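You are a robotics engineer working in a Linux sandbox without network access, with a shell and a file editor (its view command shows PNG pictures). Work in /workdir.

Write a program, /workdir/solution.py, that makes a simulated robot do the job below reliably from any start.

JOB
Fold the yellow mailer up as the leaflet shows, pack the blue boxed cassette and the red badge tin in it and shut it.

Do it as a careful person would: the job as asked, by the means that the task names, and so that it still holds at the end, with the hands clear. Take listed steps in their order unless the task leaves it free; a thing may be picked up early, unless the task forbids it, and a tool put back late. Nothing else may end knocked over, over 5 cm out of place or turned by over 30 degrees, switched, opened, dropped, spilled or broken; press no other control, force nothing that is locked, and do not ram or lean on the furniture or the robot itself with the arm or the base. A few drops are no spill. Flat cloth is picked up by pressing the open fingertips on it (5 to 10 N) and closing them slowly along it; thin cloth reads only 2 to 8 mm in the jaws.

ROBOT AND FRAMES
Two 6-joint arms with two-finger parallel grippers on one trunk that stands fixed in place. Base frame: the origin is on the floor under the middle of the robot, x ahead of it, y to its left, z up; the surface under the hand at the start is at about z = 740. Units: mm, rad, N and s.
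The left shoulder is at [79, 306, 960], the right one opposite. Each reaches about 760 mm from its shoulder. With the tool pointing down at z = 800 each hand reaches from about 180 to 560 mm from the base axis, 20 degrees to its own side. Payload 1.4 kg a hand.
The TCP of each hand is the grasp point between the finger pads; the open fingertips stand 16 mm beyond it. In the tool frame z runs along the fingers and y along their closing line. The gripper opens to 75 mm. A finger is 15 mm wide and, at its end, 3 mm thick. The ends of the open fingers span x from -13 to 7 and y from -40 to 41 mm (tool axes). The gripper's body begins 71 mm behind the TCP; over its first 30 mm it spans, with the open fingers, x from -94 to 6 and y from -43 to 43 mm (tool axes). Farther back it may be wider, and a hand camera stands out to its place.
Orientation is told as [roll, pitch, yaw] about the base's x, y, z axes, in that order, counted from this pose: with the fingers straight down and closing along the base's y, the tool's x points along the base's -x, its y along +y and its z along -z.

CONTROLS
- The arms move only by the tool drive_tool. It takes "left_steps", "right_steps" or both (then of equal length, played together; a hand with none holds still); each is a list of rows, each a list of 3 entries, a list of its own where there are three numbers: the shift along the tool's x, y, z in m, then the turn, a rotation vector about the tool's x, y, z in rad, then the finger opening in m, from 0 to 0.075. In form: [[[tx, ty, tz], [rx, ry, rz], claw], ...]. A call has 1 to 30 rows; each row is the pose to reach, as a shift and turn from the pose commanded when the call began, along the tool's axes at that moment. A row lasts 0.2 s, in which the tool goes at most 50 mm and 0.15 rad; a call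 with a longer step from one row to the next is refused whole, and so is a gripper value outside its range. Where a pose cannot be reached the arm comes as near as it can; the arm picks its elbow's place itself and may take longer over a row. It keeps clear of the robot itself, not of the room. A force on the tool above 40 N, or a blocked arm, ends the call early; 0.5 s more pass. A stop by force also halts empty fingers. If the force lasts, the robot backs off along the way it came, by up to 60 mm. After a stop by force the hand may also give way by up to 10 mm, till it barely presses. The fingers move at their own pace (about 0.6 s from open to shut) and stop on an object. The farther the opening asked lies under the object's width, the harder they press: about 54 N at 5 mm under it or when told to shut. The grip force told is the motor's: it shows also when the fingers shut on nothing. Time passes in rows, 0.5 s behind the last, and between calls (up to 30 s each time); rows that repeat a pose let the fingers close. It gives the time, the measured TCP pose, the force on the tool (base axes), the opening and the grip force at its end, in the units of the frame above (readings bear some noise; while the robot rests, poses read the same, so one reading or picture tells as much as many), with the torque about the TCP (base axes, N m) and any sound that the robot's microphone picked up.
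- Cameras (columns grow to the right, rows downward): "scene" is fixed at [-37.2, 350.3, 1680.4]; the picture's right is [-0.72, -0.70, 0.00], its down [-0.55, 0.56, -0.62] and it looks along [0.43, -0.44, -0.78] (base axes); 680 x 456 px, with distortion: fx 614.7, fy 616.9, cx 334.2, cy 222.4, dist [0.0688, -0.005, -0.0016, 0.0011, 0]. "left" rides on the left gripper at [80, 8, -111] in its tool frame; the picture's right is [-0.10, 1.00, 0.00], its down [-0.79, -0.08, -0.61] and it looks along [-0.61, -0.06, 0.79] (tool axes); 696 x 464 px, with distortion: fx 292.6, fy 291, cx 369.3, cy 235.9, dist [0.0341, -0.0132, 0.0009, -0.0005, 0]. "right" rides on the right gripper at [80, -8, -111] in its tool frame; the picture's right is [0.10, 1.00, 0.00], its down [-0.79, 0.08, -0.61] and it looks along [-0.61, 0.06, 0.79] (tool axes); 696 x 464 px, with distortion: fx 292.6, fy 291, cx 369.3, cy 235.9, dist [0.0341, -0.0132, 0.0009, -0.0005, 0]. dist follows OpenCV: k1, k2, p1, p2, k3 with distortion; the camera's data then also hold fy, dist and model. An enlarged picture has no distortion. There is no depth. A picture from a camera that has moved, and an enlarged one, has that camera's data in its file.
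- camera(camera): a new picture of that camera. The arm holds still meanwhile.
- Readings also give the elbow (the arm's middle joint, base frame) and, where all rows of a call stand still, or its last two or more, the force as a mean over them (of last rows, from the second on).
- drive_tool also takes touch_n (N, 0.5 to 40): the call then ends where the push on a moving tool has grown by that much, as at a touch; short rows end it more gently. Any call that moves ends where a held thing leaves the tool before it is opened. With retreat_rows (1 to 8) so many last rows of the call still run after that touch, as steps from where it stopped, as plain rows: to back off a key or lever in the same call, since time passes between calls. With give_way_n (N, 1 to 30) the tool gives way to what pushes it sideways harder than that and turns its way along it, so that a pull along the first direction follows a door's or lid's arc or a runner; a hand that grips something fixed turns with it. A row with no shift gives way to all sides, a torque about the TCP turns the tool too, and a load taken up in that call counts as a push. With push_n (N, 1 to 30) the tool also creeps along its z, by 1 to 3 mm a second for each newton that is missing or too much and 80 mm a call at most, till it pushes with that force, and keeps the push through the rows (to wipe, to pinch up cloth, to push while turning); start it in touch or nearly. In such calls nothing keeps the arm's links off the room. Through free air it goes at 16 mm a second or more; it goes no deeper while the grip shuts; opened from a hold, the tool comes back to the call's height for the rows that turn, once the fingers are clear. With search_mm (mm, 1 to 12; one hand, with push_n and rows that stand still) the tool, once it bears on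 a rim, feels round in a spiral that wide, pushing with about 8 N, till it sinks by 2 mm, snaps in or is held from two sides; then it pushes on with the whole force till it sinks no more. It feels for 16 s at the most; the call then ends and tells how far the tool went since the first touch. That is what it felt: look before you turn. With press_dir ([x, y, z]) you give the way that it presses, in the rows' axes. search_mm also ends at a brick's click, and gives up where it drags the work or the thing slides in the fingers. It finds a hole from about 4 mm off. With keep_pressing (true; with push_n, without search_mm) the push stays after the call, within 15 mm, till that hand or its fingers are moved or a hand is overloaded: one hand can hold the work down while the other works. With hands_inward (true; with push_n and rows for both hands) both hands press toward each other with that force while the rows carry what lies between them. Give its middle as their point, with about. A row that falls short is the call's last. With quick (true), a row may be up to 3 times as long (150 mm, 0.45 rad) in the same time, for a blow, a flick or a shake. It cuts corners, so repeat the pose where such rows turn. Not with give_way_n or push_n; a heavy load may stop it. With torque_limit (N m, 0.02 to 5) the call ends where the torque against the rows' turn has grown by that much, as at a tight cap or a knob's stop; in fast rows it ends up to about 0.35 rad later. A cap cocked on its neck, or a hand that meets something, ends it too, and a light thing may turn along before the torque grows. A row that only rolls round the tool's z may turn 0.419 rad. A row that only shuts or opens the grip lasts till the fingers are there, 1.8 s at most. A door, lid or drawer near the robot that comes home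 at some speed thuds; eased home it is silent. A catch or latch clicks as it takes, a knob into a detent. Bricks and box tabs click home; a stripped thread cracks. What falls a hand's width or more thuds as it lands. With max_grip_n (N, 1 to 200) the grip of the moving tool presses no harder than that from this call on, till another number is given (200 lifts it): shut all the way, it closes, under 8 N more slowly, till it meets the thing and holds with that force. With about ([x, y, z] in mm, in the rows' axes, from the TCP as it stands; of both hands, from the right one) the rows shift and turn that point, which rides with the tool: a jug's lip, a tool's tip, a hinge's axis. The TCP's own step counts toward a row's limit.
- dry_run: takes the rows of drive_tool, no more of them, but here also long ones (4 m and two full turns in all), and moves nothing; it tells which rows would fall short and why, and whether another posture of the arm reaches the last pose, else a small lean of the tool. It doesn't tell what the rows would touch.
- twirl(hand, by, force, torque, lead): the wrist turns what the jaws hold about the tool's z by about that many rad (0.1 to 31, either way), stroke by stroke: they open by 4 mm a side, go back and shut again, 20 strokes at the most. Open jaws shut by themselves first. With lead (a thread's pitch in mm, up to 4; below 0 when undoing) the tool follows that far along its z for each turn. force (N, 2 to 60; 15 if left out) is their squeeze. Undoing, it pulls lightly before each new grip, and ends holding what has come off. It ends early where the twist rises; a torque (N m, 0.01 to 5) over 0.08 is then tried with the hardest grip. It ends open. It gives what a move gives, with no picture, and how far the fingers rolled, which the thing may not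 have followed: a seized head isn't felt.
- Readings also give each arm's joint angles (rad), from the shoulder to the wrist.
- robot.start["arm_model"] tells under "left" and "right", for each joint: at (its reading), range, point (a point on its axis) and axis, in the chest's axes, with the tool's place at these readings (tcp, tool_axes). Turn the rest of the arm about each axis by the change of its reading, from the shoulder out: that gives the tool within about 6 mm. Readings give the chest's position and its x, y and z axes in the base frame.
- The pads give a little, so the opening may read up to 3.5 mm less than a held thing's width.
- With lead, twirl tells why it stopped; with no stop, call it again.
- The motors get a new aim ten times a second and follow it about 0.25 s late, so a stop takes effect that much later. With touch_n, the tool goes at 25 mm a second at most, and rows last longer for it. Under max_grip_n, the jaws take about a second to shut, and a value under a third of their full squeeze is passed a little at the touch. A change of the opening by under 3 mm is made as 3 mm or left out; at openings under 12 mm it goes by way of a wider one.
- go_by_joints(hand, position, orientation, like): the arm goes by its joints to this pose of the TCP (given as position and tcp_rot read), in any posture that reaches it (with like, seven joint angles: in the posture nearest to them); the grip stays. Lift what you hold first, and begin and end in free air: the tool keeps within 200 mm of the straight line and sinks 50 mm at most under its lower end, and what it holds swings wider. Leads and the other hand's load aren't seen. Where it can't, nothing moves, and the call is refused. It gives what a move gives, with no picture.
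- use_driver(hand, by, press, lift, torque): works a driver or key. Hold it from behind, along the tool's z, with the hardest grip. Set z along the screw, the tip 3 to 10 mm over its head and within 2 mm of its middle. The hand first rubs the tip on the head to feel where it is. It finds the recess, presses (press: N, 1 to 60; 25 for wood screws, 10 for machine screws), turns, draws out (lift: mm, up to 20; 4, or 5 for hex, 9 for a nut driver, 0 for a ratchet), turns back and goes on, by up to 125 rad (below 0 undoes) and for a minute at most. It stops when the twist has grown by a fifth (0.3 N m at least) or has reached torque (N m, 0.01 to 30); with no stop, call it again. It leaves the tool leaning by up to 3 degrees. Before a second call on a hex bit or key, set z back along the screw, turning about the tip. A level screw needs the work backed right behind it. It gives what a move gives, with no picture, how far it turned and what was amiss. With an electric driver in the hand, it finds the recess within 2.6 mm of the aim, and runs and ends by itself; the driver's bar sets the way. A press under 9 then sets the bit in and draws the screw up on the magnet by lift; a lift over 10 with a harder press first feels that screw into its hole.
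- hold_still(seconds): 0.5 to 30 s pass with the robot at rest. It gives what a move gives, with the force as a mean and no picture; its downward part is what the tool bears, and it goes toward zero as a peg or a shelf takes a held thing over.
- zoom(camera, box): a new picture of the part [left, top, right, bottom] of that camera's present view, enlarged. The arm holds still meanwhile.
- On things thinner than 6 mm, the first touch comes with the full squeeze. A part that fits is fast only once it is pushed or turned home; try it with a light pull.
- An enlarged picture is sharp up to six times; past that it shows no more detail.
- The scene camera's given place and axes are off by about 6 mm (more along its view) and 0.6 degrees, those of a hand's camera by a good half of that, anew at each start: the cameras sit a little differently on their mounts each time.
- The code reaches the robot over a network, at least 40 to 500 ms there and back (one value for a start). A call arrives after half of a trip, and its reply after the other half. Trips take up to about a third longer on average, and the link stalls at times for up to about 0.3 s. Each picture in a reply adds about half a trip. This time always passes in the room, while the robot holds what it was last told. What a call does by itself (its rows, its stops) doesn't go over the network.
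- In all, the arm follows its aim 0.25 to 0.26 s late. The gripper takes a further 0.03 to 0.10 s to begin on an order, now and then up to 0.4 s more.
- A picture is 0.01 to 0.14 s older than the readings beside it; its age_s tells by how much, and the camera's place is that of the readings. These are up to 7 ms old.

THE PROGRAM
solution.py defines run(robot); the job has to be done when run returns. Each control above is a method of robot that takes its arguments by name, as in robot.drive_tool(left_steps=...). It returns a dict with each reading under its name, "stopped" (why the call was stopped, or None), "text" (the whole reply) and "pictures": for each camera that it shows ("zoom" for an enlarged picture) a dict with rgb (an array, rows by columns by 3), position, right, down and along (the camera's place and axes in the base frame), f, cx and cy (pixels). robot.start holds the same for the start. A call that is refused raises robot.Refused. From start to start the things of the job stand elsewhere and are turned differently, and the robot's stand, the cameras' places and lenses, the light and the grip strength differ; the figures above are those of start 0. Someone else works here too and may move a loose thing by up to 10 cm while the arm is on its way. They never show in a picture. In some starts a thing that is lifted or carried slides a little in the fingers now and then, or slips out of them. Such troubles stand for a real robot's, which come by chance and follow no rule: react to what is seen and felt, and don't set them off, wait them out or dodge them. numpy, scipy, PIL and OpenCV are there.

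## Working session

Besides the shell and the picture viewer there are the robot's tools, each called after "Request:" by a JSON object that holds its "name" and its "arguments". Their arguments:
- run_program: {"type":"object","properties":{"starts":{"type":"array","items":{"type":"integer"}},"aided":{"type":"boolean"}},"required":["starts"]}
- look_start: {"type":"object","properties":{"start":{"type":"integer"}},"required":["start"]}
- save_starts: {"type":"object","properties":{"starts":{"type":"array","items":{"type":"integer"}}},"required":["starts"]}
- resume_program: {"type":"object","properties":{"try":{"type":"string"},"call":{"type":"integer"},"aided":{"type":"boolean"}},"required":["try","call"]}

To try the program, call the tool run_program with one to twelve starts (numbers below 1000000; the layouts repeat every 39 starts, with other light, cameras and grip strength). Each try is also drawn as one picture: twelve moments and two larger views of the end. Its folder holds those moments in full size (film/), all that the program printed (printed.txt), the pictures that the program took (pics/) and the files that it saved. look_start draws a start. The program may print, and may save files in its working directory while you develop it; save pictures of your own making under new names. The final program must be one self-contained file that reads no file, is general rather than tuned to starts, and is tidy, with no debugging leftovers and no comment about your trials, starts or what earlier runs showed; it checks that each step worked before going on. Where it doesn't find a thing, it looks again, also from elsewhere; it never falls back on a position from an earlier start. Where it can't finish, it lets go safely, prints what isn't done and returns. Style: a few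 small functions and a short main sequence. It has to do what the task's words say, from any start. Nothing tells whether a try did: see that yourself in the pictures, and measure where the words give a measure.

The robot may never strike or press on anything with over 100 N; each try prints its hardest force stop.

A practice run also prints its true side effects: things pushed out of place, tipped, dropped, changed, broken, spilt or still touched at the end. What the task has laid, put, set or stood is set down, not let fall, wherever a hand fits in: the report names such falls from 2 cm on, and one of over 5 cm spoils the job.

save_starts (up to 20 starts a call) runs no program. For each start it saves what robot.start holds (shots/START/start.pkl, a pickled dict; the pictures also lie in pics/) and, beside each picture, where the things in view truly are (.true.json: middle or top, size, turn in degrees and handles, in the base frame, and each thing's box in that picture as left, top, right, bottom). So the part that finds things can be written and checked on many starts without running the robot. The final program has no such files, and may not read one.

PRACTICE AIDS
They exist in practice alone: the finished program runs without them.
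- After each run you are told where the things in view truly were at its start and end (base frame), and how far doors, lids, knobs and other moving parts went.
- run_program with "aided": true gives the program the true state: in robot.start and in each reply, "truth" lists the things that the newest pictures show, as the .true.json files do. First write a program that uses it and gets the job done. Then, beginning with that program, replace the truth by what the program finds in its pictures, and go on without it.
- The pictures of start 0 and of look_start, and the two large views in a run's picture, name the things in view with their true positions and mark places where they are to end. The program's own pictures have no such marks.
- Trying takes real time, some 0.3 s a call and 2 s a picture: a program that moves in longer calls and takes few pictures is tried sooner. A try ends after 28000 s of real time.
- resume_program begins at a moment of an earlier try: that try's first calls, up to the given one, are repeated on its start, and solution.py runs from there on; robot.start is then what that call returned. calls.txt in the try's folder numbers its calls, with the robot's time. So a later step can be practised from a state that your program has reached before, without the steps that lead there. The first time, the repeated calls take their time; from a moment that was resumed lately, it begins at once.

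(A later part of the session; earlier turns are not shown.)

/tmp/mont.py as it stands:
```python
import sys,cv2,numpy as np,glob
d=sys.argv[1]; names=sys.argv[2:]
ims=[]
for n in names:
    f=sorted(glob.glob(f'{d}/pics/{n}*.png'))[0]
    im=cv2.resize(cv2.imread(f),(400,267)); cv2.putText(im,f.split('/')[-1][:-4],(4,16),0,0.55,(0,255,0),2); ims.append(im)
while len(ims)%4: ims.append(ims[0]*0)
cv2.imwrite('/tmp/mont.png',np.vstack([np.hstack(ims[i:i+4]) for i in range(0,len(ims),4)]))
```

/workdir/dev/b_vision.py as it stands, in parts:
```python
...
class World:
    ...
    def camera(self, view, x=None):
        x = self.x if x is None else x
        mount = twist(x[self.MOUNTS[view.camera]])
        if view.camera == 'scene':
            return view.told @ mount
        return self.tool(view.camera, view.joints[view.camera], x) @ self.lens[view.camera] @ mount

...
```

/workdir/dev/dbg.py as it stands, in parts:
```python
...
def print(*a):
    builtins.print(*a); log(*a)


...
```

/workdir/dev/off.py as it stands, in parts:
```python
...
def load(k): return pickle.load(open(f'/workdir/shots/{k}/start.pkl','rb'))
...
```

View /tmp/mont.png

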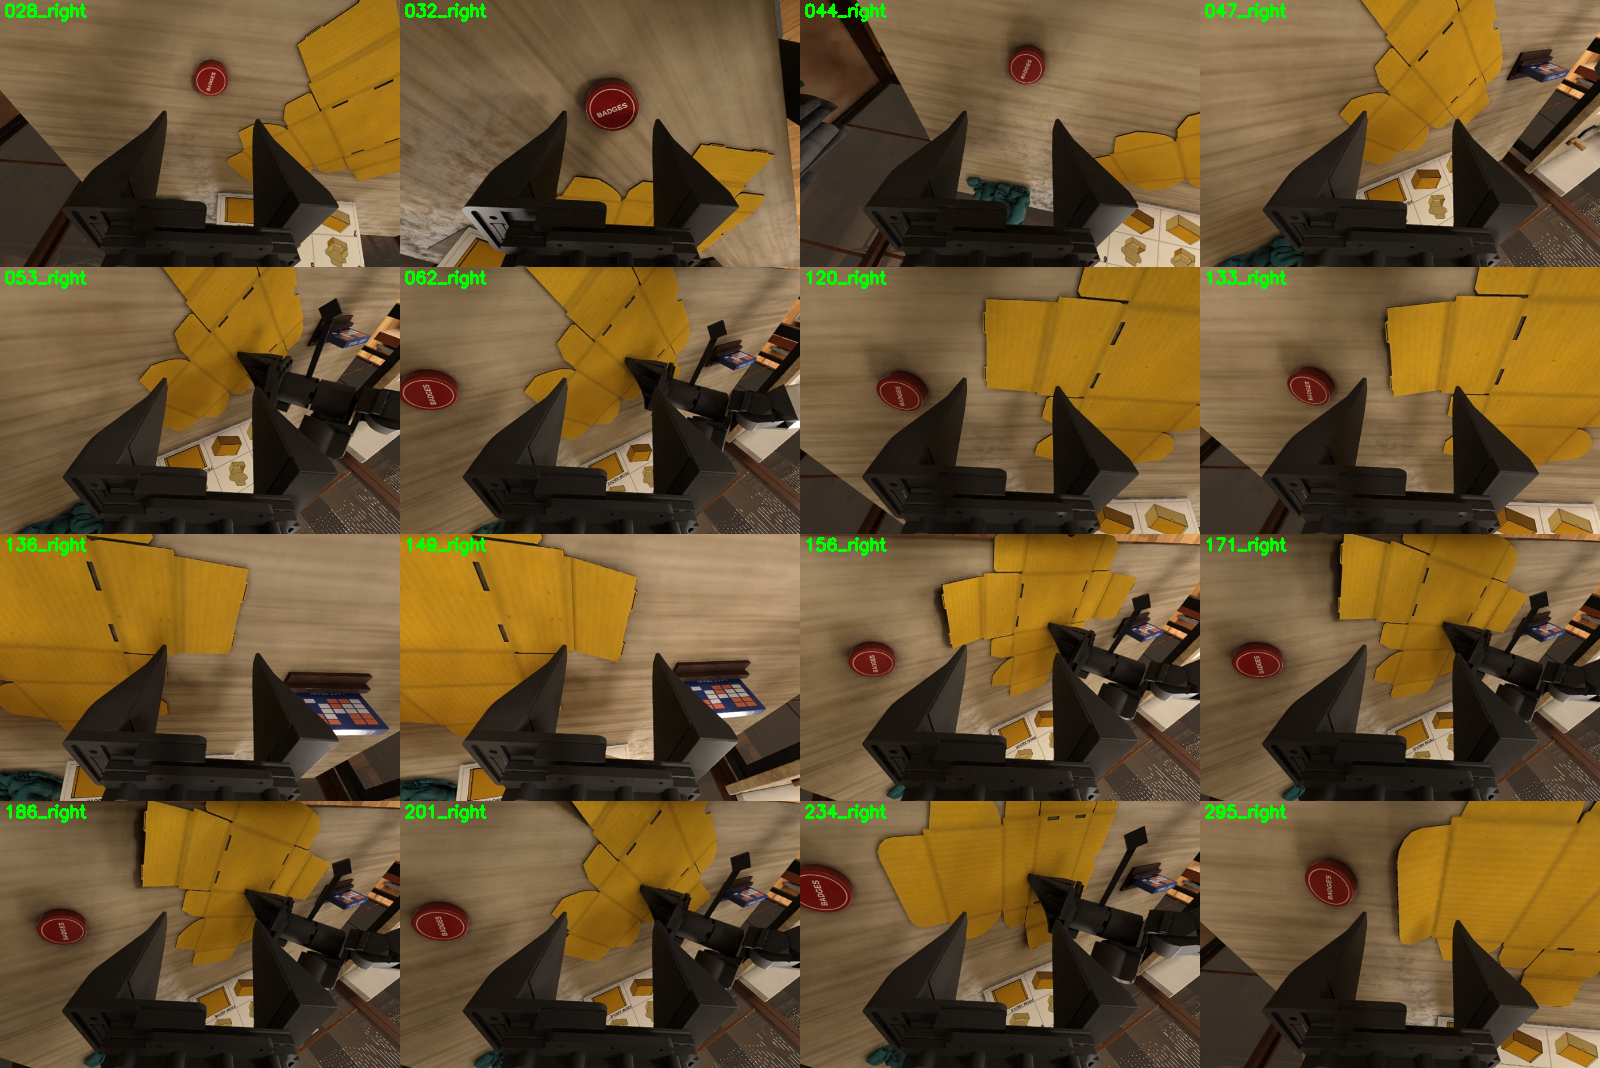

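```bash
cd /workdir && python3 /tmp/mont.py runs/076_start38 283 295 302 317 318 325 346 347 350 351 354 355 && for f in 295_right 302_right 318_right 325_right 347_right; do python3 -c "
import json;d=json.load(open('runs/076_start38/pics/$f.json'));print('$f',d.get('position'))"; done
```

```text
295_right [261.6, -391.9, 923.9]
302_right [230.8, -391.1, 1002.7]
318_right [194.4, -376.3, 1049.2]
325_right [230.8, -397.1, 1003.1]
347_right [228.8, -399.9, 1003.5]
```

View /tmp/mont.png

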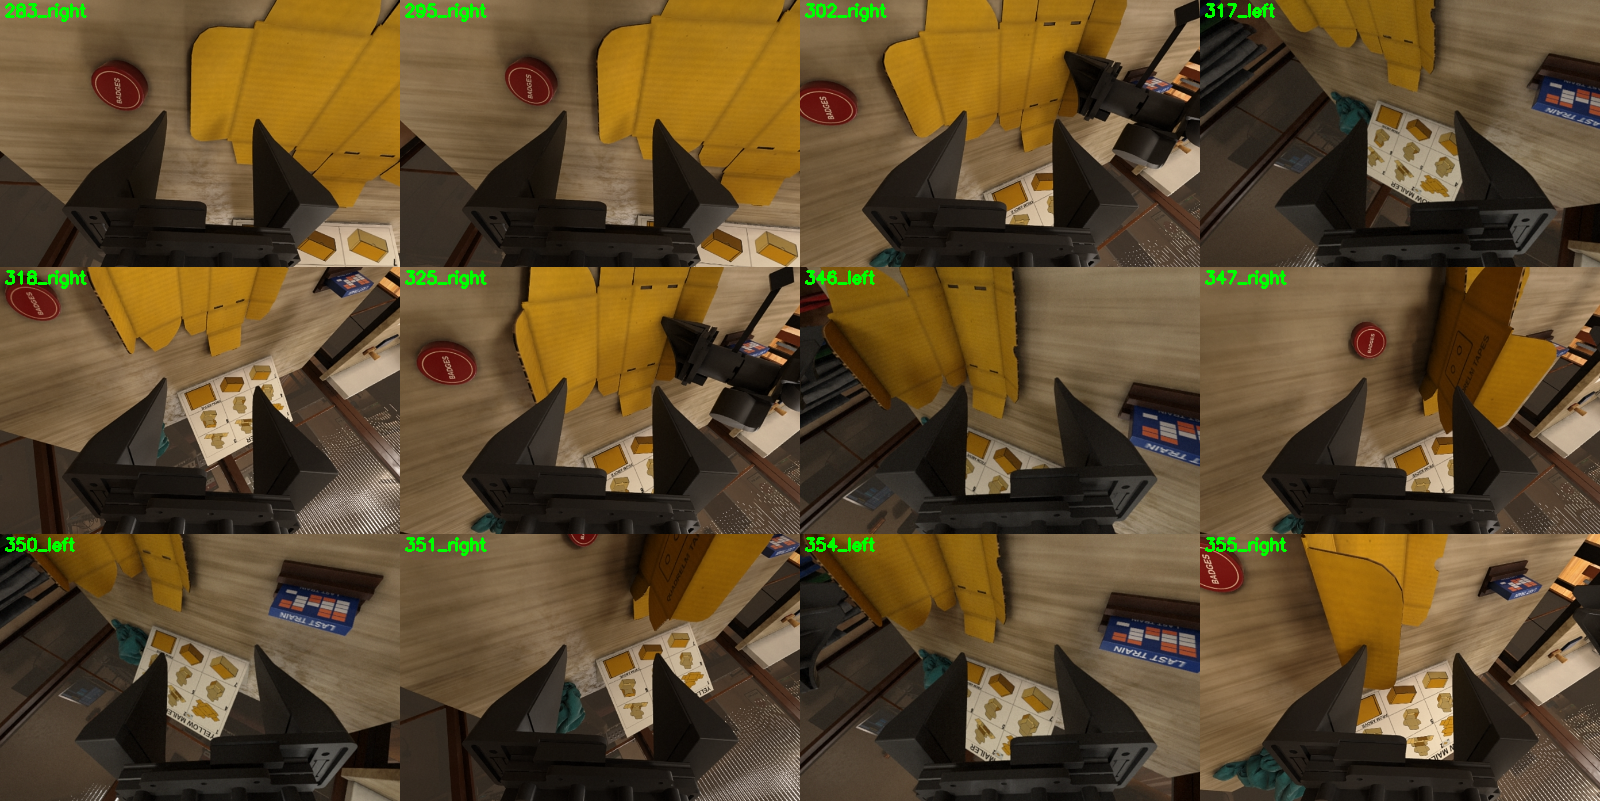

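```bash
cd /workdir && cat > solution.py <<'E'
def run(robot):
    print(robot.start['stopped'], '|', ' / '.join(l for l in robot.start['text'].split('\n') if not l.startswith(('chest', 'left_j', 'right_j', 'left_el', 'right_el')))[:700])
    for c in ('scene', 'left', 'right'):
        robot.camera(camera=c)
    robot.zoom(camera='scene', box=[200, 200, 460, 374])
E
grep -n "def locate" -A62 dev/b_vision.py; grep -n "def expect" -B12 -A14 dev/b_vision.py
```

```text
286:    def locate(self, views):
287-        """Finds the mailer in pictures: as expected, else folded as when last seen, else farther off."""
288-        self.drift()
289-        prior, cov, results = self.x.copy(), self.cov.copy(), []
290-        self.shares = []
291-        guesses = [prior[self.FOLDS]] + ([self.seen] if abs(self.seen - prior[self.FOLDS]).max() > 12 else [])
292-        for reach, folds in [(reach, folds) for reach in (0, 120) for folds in guesses]:
293-            self.x, self.cov = prior.copy(), cov.copy()
294-            self.x[self.FOLDS] = folds
295-            if reach:
296-                self.search(views, reach, 40)
297-            share = self.adjust(views)
298-            if share > 0.6:
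299-                results.append((sum(self.likeness(v, self.x) for v in views) - 6 * len(results), self.x, self.cov))
300-            self.shares.append(round(100 * share))
301-            if share > 0.8:
302-                break
303-        _, self.x, self.cov = max(results, key=lambda result: result[0], default=(0, prior, cov))
304-        if results:
305-            self.seen, self.unsure = self.x[self.FOLDS].copy(), set()
306-        return bool(results)
307-
308-    def search(self, views, reach, turned):
309-        """Seeks the mailer's place within reach (mm, degrees) by where the pictures are yellow."""
310-        frames = folded(shift(z=TABLE + HALF_CARD), self.x[self.FOLDS])
311-        points = place(np.array(list(frames.values()))[CARD_OWNER], CARD_POINTS)
312-        maps = []
313-        for view in views:
314-            pose = self.camera(view)
315-            votes = np.where(view.yellow > 0.3, 1.0, -1.0) * (view.mask == 0)
316-            votes[[0, -1]] = votes[:, [0, -1]] = 0
317-            maps.append((view, pose, cv2.blur(votes, (5, 5))))
318-        best = self.x[:3]
319-        for spans, steps in (((reach, reach, turned), (20, 20, 10)), ((20, 20, 10), (5, 5, 2.5))):
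320-            xs, ys, yaws = (b + np.arange(-(a // s), a // s + 1) * s for b, a, s in zip(best, spans, steps))
321-            places = np.array([(x, y, 0) for x in xs for y in ys])
322-            scores = np.array([sum(sample(votes, view.project(pose, places[:, None] + carry(turn(Z, yaw), points))).sum(1)
323-                                   for view, pose, votes in maps) for yaw in yaws])
324-            i, k = np.unravel_index(scores.argmax(), scores.shape)
325-            best = np.r_[places[k, :2], yaws[i]]
326-        self.cov[:3], self.cov[:, :3] = 0, 0
327-        self.doubt(np.arange(3), (10, 10, 3), best)
328-
329-    def fit_fingertips(self, view):
330-        """Corrects a hand camera's mount by where it sees the open fingertips. Tells whether it saw both."""
331-        tips = np.array([(6.5, s * (view.gaps[view.camera] / 2 + 1.5), 15.3) for s in (-1, 1)])
332-        mount = self.MOUNTS[view.camera]
333-
334-        def pixels(x):
335-            return view.project(self.lens[view.camera] @ twist(x[mount]), tips).ravel()
336-        seen = [fingertip(view, guess) for guess in pixels(self.x).reshape(2, 2)]
337-        if any(p is None for p in seen):
338-            return False
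339-        return self.correct(pixels, np.ravel(seen), 0.7)
340-
341-    def touched(self, hand, joints, gap, height):
342-        """Corrects an arm's errors by the height at which its fingertips bear on something."""
343-        ends = np.concatenate([finger[:4] for finger in hand_hulls(gap)[:2]])
344-        self.correct(lambda x: carry(self.tool(hand, joints, x), ends)[:, 2].min(keepdims=True), height, 0.8)
345-
346-    def correct(self, predict, seen, noise):
347-        """Takes in a measurement unless it is implausible."""
348-        now = predict(self.x)
117-    def panels(self, x=None):
118-        return folded(self.box(x), (self.x if x is None else x)[self.FOLDS])
119-
120-    def angle(self, name):
121-        return self.x[2 + NAMES.index(name)]
122-
123-    def doubt(self, index, spread, value=None):
124-        """Something may have changed by about spread, or is now near value."""
125-        self.cov[index, index] += np.square(spread)
126-        if value is not None:
127-            self.x[index] = value
128-
129:    def expect(self, name, angle, spread):
130-        """A crease should now stand near an angle. With a wide spread, it is sought if it is not seen there."""
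131-        if name not in self.locked:
132-            self.doubt(2 + NAMES.index(name), spread, angle)
133-            self.unsure |= {name} if spread >= 6 else set()
134-
135-    def lock(self, *names):
136-        """These creases are now held square."""
137-        for name in names:
138-            index = 2 + NAMES.index(name)
139-            self.cov[index], self.cov[:, index] = 0, 0
140-            self.doubt(index, 1.2, 90)
141-            self.seen[index - 3] = 90
142-        self.locked |= set(names)
143-        self.unsure -= self.locked
```

Request:
{"name": "resume_program", "arguments": {"try": "076_start38", "call": 266, "aided": true}}

```text
start 38: the program ran to its end; ended at 371 s after 4 calls; force stops 0; side effects: tape mailer is still touched; order tin is still touched; picture: runs/077_start38/film.png
truly, at the start (base frame, mm): yellow mailer middle [422.0, -80.0, 741.0], turned -135.0 degrees; blue boxed cassette middle [437.0, 193.0, 783.0], turned -90.0 degrees; yellow mailer inside top [425.0, -83.0, 743.0], turned -135.0 degrees; red badge tin middle [362.0, -369.0, 749.0], turned 168.0 degrees; yellow mailer right back ear middle [407.0, -212.0, 741.0], turned to 0.0 degrees (shut 90.0, open 0.0); yellow mailer right wall top middle [317.0, -184.0, 741.0], turned to 0.0 degrees (shut 90.0, open 0.0); yellow mailer right outer wall middle [341.0, -160.0, 741.0], turned to -0.0 degrees (shut 90.0, open 0.0); yellow mailer right inner wall middle [293.0, -207.0, 741.0], turned to 0.0 degrees (shut 90.0, open 0.0); yellow mailer right lid wing middle [473.0, -266.0, 741.0], turned to 0.0 degrees (shut 90.0, open 0.0); yellow mailer right front ear middle [290.0, -94.0, 741.0], turned to -0.0 degrees (shut 90.0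, open 0.0); yellow mailer back wall middle [482.0, -140.0, 741.0], turned to -0.0 degrees (shut 90.0, open 0.0); yellow mailer lid middle [540.0, -199.0, 741.0], turned to -0.0 degrees (shut 90.0, open 0.0); yellow mailer front wall middle [363.0, -20.0, 741.0], turned to 0.0 degrees (shut 90.0, open 0.0); yellow mailer tuck flap middle [596.0, -255.0, 741.0], turned to -0.0 degrees (shut 90.0, open 0.0); yellow mailer left back ear middle [554.0, -66.0, 741.0], turned to 0.0 degrees (shut 90.0, open 0.0); cassette stand middle [437.0, 193.0, 750.0], turned -90.0 degrees
truly, at the end (base frame, mm): yellow mailer middle [361.0, -157.0, 741.0], turned -180.0 degrees; blue boxed cassette middle [437.0, 193.0, 783.0], turned -90.0 degrees; yellow mailer inside top [361.0, -161.0, 743.0], turned -180.0 degrees; red badge tin middle [359.0, -490.0, 749.0], turned 167.0 degrees; yellow mailer front wall middle [361.0, -77.0, 757.0], turned to 31.4 degrees (shut 90.0, open 0.0); yellow mailer tuck flap middle [362.0, -398.0, 757.0], turned to 35.6 degrees (shut 90.0, open 0.0); yellow mailer right front ear middle [257.0, -78.0, 757.0], turned to 0.0 degrees (shut 90.0, open 0.0); yellow mailer right outer wall middle [247.0, -157.0, 742.0], turned to 0.2 degrees (shut 90.0, open 0.0); yellow mailer back wall middle [361.0, -241.0, 742.0], turned to 0.0 degrees (shut 90.0, open 0.0); yellow mailer right wall top middle [213.0, -157.0, 742.0], turned to -0.1 degrees (shut 90.0, open 0.0); yellow mailer lid middle [362.0, -324.0, 742.0], turned to -0.0 degrees (shut 90.0, open 0.0); yellow mailer right back ear middle [258.0, -240.0, 742.0], turned to 1.3 degrees (shut 90.0, open 0.0); yellow mailer left front ear middle [464.0, -77.0, 757.0], turned to 0.2 degrees (shut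 90.0, open 0.0); yellow mailer left outer wall middle [475.0, -156.0, 742.0], turned to 0.0 degrees (shut 90.0, open 0.0); yellow mailer right lid wing middle [267.0, -325.0, 742.0], turned to 1.3 degrees (shut 90.0, open 0.0); yellow mailer right inner wall middle [182.0, -157.0, 752.0], turned to 19.9 degrees (shut 90.0, open 0.0)
truly, parts that move: yellow mailer right back ear turns from 90 (shut) to 0 (open) degrees: 0 at the start, 0 to 1.4 on the way, 1.3 at the end; yellow mailer right wall top turns from 90 (shut) to 0 (open) degrees: 0 at the start, -1.5 to 5.5 on the way, -0.1 at the end; yellow mailer right outer wall turns from 90 (shut) to 0 (open) degrees: -0 at the start, -0.1 to 0.5 on the way, 0.2 at the end; yellow mailer right inner wall turns from 90 (shut) to 0 (open) degrees: 0 at the start, 0 to 21.6 on the way, 19.9 at the end; yellow mailer right lid wing turns from 90 (shut) to 0 (open) degrees: 0 at the start, -0.1 to 1.3 on the way, 1.3 at the end; yellow mailer right front ear turns from 90 (shut) to 0 (open) degrees: -0 at the start, -0 to -0 on the way, 0 at the end; yellow mailer back wall turns from 90 (shut) to 0 (open) degrees: -0 at the start, -0 to -0 on the way, 0 at the end; yellow mailer lid turns from 90 (shut) to 0 (open) degrees: -0 at the start, -0 to 0.7 on the way, -0 at the end
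None | t: 370.5 / left_position: [327.3, -139.2, 760.5] / left_tcp_rot: [-0.503, 0.0, -0.005] / left_ft_force: [-1.5, 11.6, 19.4] / left_still pressing with: 18 / left_ft_torque: [0.12, -0.03, -0.01] / left_finger_gap: 0.0 / left_grasp_force: 39.2 / right_position: [332.9, -452.7, 763.5] / right_tcp_rot: [0.888, 0.059, -0.014] / right_ft_force: [-5.4, 4.1, 5.2] / right_ft_torque: [-0.08, -0.07, 0.05] / right_finger_gap: 0.0 / right_grasp_force: 35.2 / right joints allow a turn about the tool's z of: [2.967, -1.047]
```

Request:
{"name": "resume_program", "arguments": {"try": "076_start38", "call": 294, "aided": true}}

```text
start 38: the program ran to its end; ended at 448 s after 4 calls; force stops 0; side effects: tape mailer is still touched; tape mailer back is still touched; tape mailer flap is still touched; picture: runs/078_start38/film.png
truly, at the start (base frame, mm): yellow mailer middle [422.0, -80.0, 741.0], turned -135.0 degrees; blue boxed cassette middle [437.0, 193.0, 783.0], turned -90.0 degrees; yellow mailer inside top [425.0, -83.0, 743.0], turned -135.0 degrees; red badge tin middle [362.0, -369.0, 749.0], turned 168.0 degrees; yellow mailer right back ear middle [407.0, -212.0, 741.0], turned to 0.0 degrees (shut 90.0, open 0.0); yellow mailer right wall top middle [317.0, -184.0, 741.0], turned to 0.0 degrees (shut 90.0, open 0.0); yellow mailer right outer wall middle [341.0, -160.0, 741.0], turned to -0.0 degrees (shut 90.0, open 0.0); yellow mailer right inner wall middle [293.0, -207.0, 741.0], turned to 0.0 degrees (shut 90.0, open 0.0); yellow mailer right lid wing middle [473.0, -266.0, 741.0], turned to 0.0 degrees (shut 90.0, open 0.0); yellow mailer right front ear middle [290.0, -94.0, 741.0], turned to -0.0 degrees (shut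 90.0, open 0.0); yellow mailer back wall middle [482.0, -140.0, 741.0], turned to -0.0 degrees (shut 90.0, open 0.0); yellow mailer lid middle [540.0, -199.0, 741.0], turned to -0.0 degrees (shut 90.0, open 0.0); yellow mailer front wall middle [363.0, -20.0, 741.0], turned to 0.0 degrees (shut 90.0, open 0.0); yellow mailer tuck flap middle [596.0, -255.0, 741.0], turned to -0.0 degrees (shut 90.0, open 0.0); yellow mailer left back ear middle [554.0, -66.0, 741.0], turned to 0.0 degrees (shut 90.0, open 0.0); cassette stand middle [437.0, 193.0, 750.0], turned -90.0 degrees
truly, at the end (base frame, mm): yellow mailer middle [361.0, -160.0, 741.0], turned -180.0 degrees; blue boxed cassette middle [437.0, 193.0, 783.0], turned -90.0 degrees; yellow mailer inside top [361.0, -164.0, 743.0], turned -180.0 degrees; red badge tin middle [345.0, -329.0, 749.0], turned 162.0 degrees; yellow mailer back wall middle [361.0, -188.0, 757.0], turned to 149.6 degrees (shut 90.0, open 0.0); yellow mailer front wall middle [361.0, -80.0, 757.0], turned to 31.3 degrees (shut 90.0, open 0.0); yellow mailer right back ear middle [262.0, -197.0, 769.0], turned to -37.4 degrees (shut 90.0, open 0.0); yellow mailer lid middle [361.0, -153.0, 824.0], turned to -50.5 degrees (shut 90.0, open 0.0); yellow mailer right lid wing middle [267.0, -153.0, 824.0], turned to 1.3 degrees (shut 90.0, open 0.0); yellow mailer right outer wall middle [247.0, -160.0, 741.0], turned to 0.0 degrees (shut 90.0, open 0.0); yellow mailer right front ear middle [257.0, -82.0, 757.0], turned to 0.0 degrees (shut 90.0, open 0.0); yellow mailer right wall top middle [213.0, -161.0, 741.0], turned to -0.1 degrees (shut 90.0, open 0.0); yellow mailer tuck flap middle [361.0, -119.0, 884.0], turned to 63.3 degrees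 (shut 90.0, open 0.0); yellow mailer left back ear middle [460.0, -196.0, 769.0], turned to -37.4 degrees (shut 90.0, open 0.0); yellow mailer left lid wing middle [455.0, -153.0, 825.0], turned to 0.1 degrees (shut 90.0, open 0.0); yellow mailer left outer wall middle [475.0, -160.0, 742.0], turned to 0.0 degrees (shut 90.0, open 0.0)
truly, parts that move: yellow mailer right back ear turns from 90 (shut) to 0 (open) degrees: 0 at the start, -37.4 to 1.3 on the way, -37.4 at the end; yellow mailer right wall top turns from 90 (shut) to 0 (open) degrees: 0 at the start, -0.1 to 0 on the way, -0.1 at the end; yellow mailer right outer wall turns from 90 (shut) to 0 (open) degrees: -0 at the start, -0 to 0.2 on the way, 0 at the end; yellow mailer right inner wall turns from 90 (shut) to 0 (open) degrees: 0 at the start, 0 to 19.9 on the way, 19.9 at the end; yellow mailer right lid wing turns from 90 (shut) to 0 (open) degrees: 0 at the start, 0 to 1.3 on the way, 1.3 at the end; yellow mailer right front ear turns from 90 (shut) to 0 (open) degrees: -0 at the start, -0 to -0 on the way, 0 at the end; yellow mailer back wall turns from 90 (shut) to 0 (open) degrees: -0 at the start, -0 to 149.6 on the way, 149.6 at the end; yellow mailer lid turns from 90 (shut) to 0 (open) degrees: -0 at the start, -50.5 to 41 on the way, -50.5 at the end
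None | t: 447.5 / left_position: [330.1, -143.5, 760.6] / left_tcp_rot: [-0.501, 0.0, 0.004] / left_ft_force: [-1.6, 14.2, 19.2] / left_still pressing with: 18 / left_ft_torque: [-0.28, -0.07, 0.07] / left_finger_gap: 0.0 / left_grasp_force: 35.4 / right_position: [325.9, -190.1, 775.4] / right_tcp_rot: [0.785, 0.087, -0.005] / right_ft_force: [-1.6, -25.3, 15.0] / right_ft_torque: [-0.02, -0.16, 0.01] / right_finger_gap: 0.0 / right_grasp_force: 36.0 / right joints allow a turn about the tool's z of: [2.094, -2.094]
```

```bash
cd /workdir && cp bak/final_076.py solution.py && wc -l solution.py dev/*.py && cat build.sh && diff -rq dev bak/dev_076
```

```text
  1769 solution.py
   227 dev/a_geom.py
   400 dev/b_vision.py
    20 dev/base0.py
   179 dev/c_rig.py
   498 dev/d_fold.py
   196 dev/dbg.py
   377 dev/e_pack.py
   112 dev/f_main.py
    64 dev/flat.py
     5 dev/head.py
    28 dev/kin.py
    85 dev/mock.py
    48 dev/off.py
     7 dev/rect.py
    39 dev/x1.py
    48 dev/x2.py
    18 dev/x3.py
    18 dev/x4.py
    15 dev/x5.py
    10 dev/x6.py
    25 dev/x7.py
    29 dev/x8.py
    13 dev/x9.py
    28 dev/x_common.py
    11 dev/x_track.py
  4269 total
#!/bin/bash
# build.sh ['python lines']  -> development build;  build.sh final -> final build
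cd /workdir
if [ "$1" = final ]; then
  cat dev/head.py dev/a_geom.py dev/b_vision.py dev/c_rig.py dev/d_fold.py dev/e_pack.py dev/f_main.py | grep -v -E '^\s*(watch\(|trace\(|self\.shares)' > solution.py
else
  (cat dev/a_geom.py dev/b_vision.py dev/c_rig.py dev/d_fold.py dev/e_pack.py dev/f_main.py dev/dbg.py; echo; echo "$1") > solution.py
fi
python3 -c "import ast;ast.parse(open('solution.py').read())"; python3 -m pyflakes solution.py 2>/dev/null | head
```

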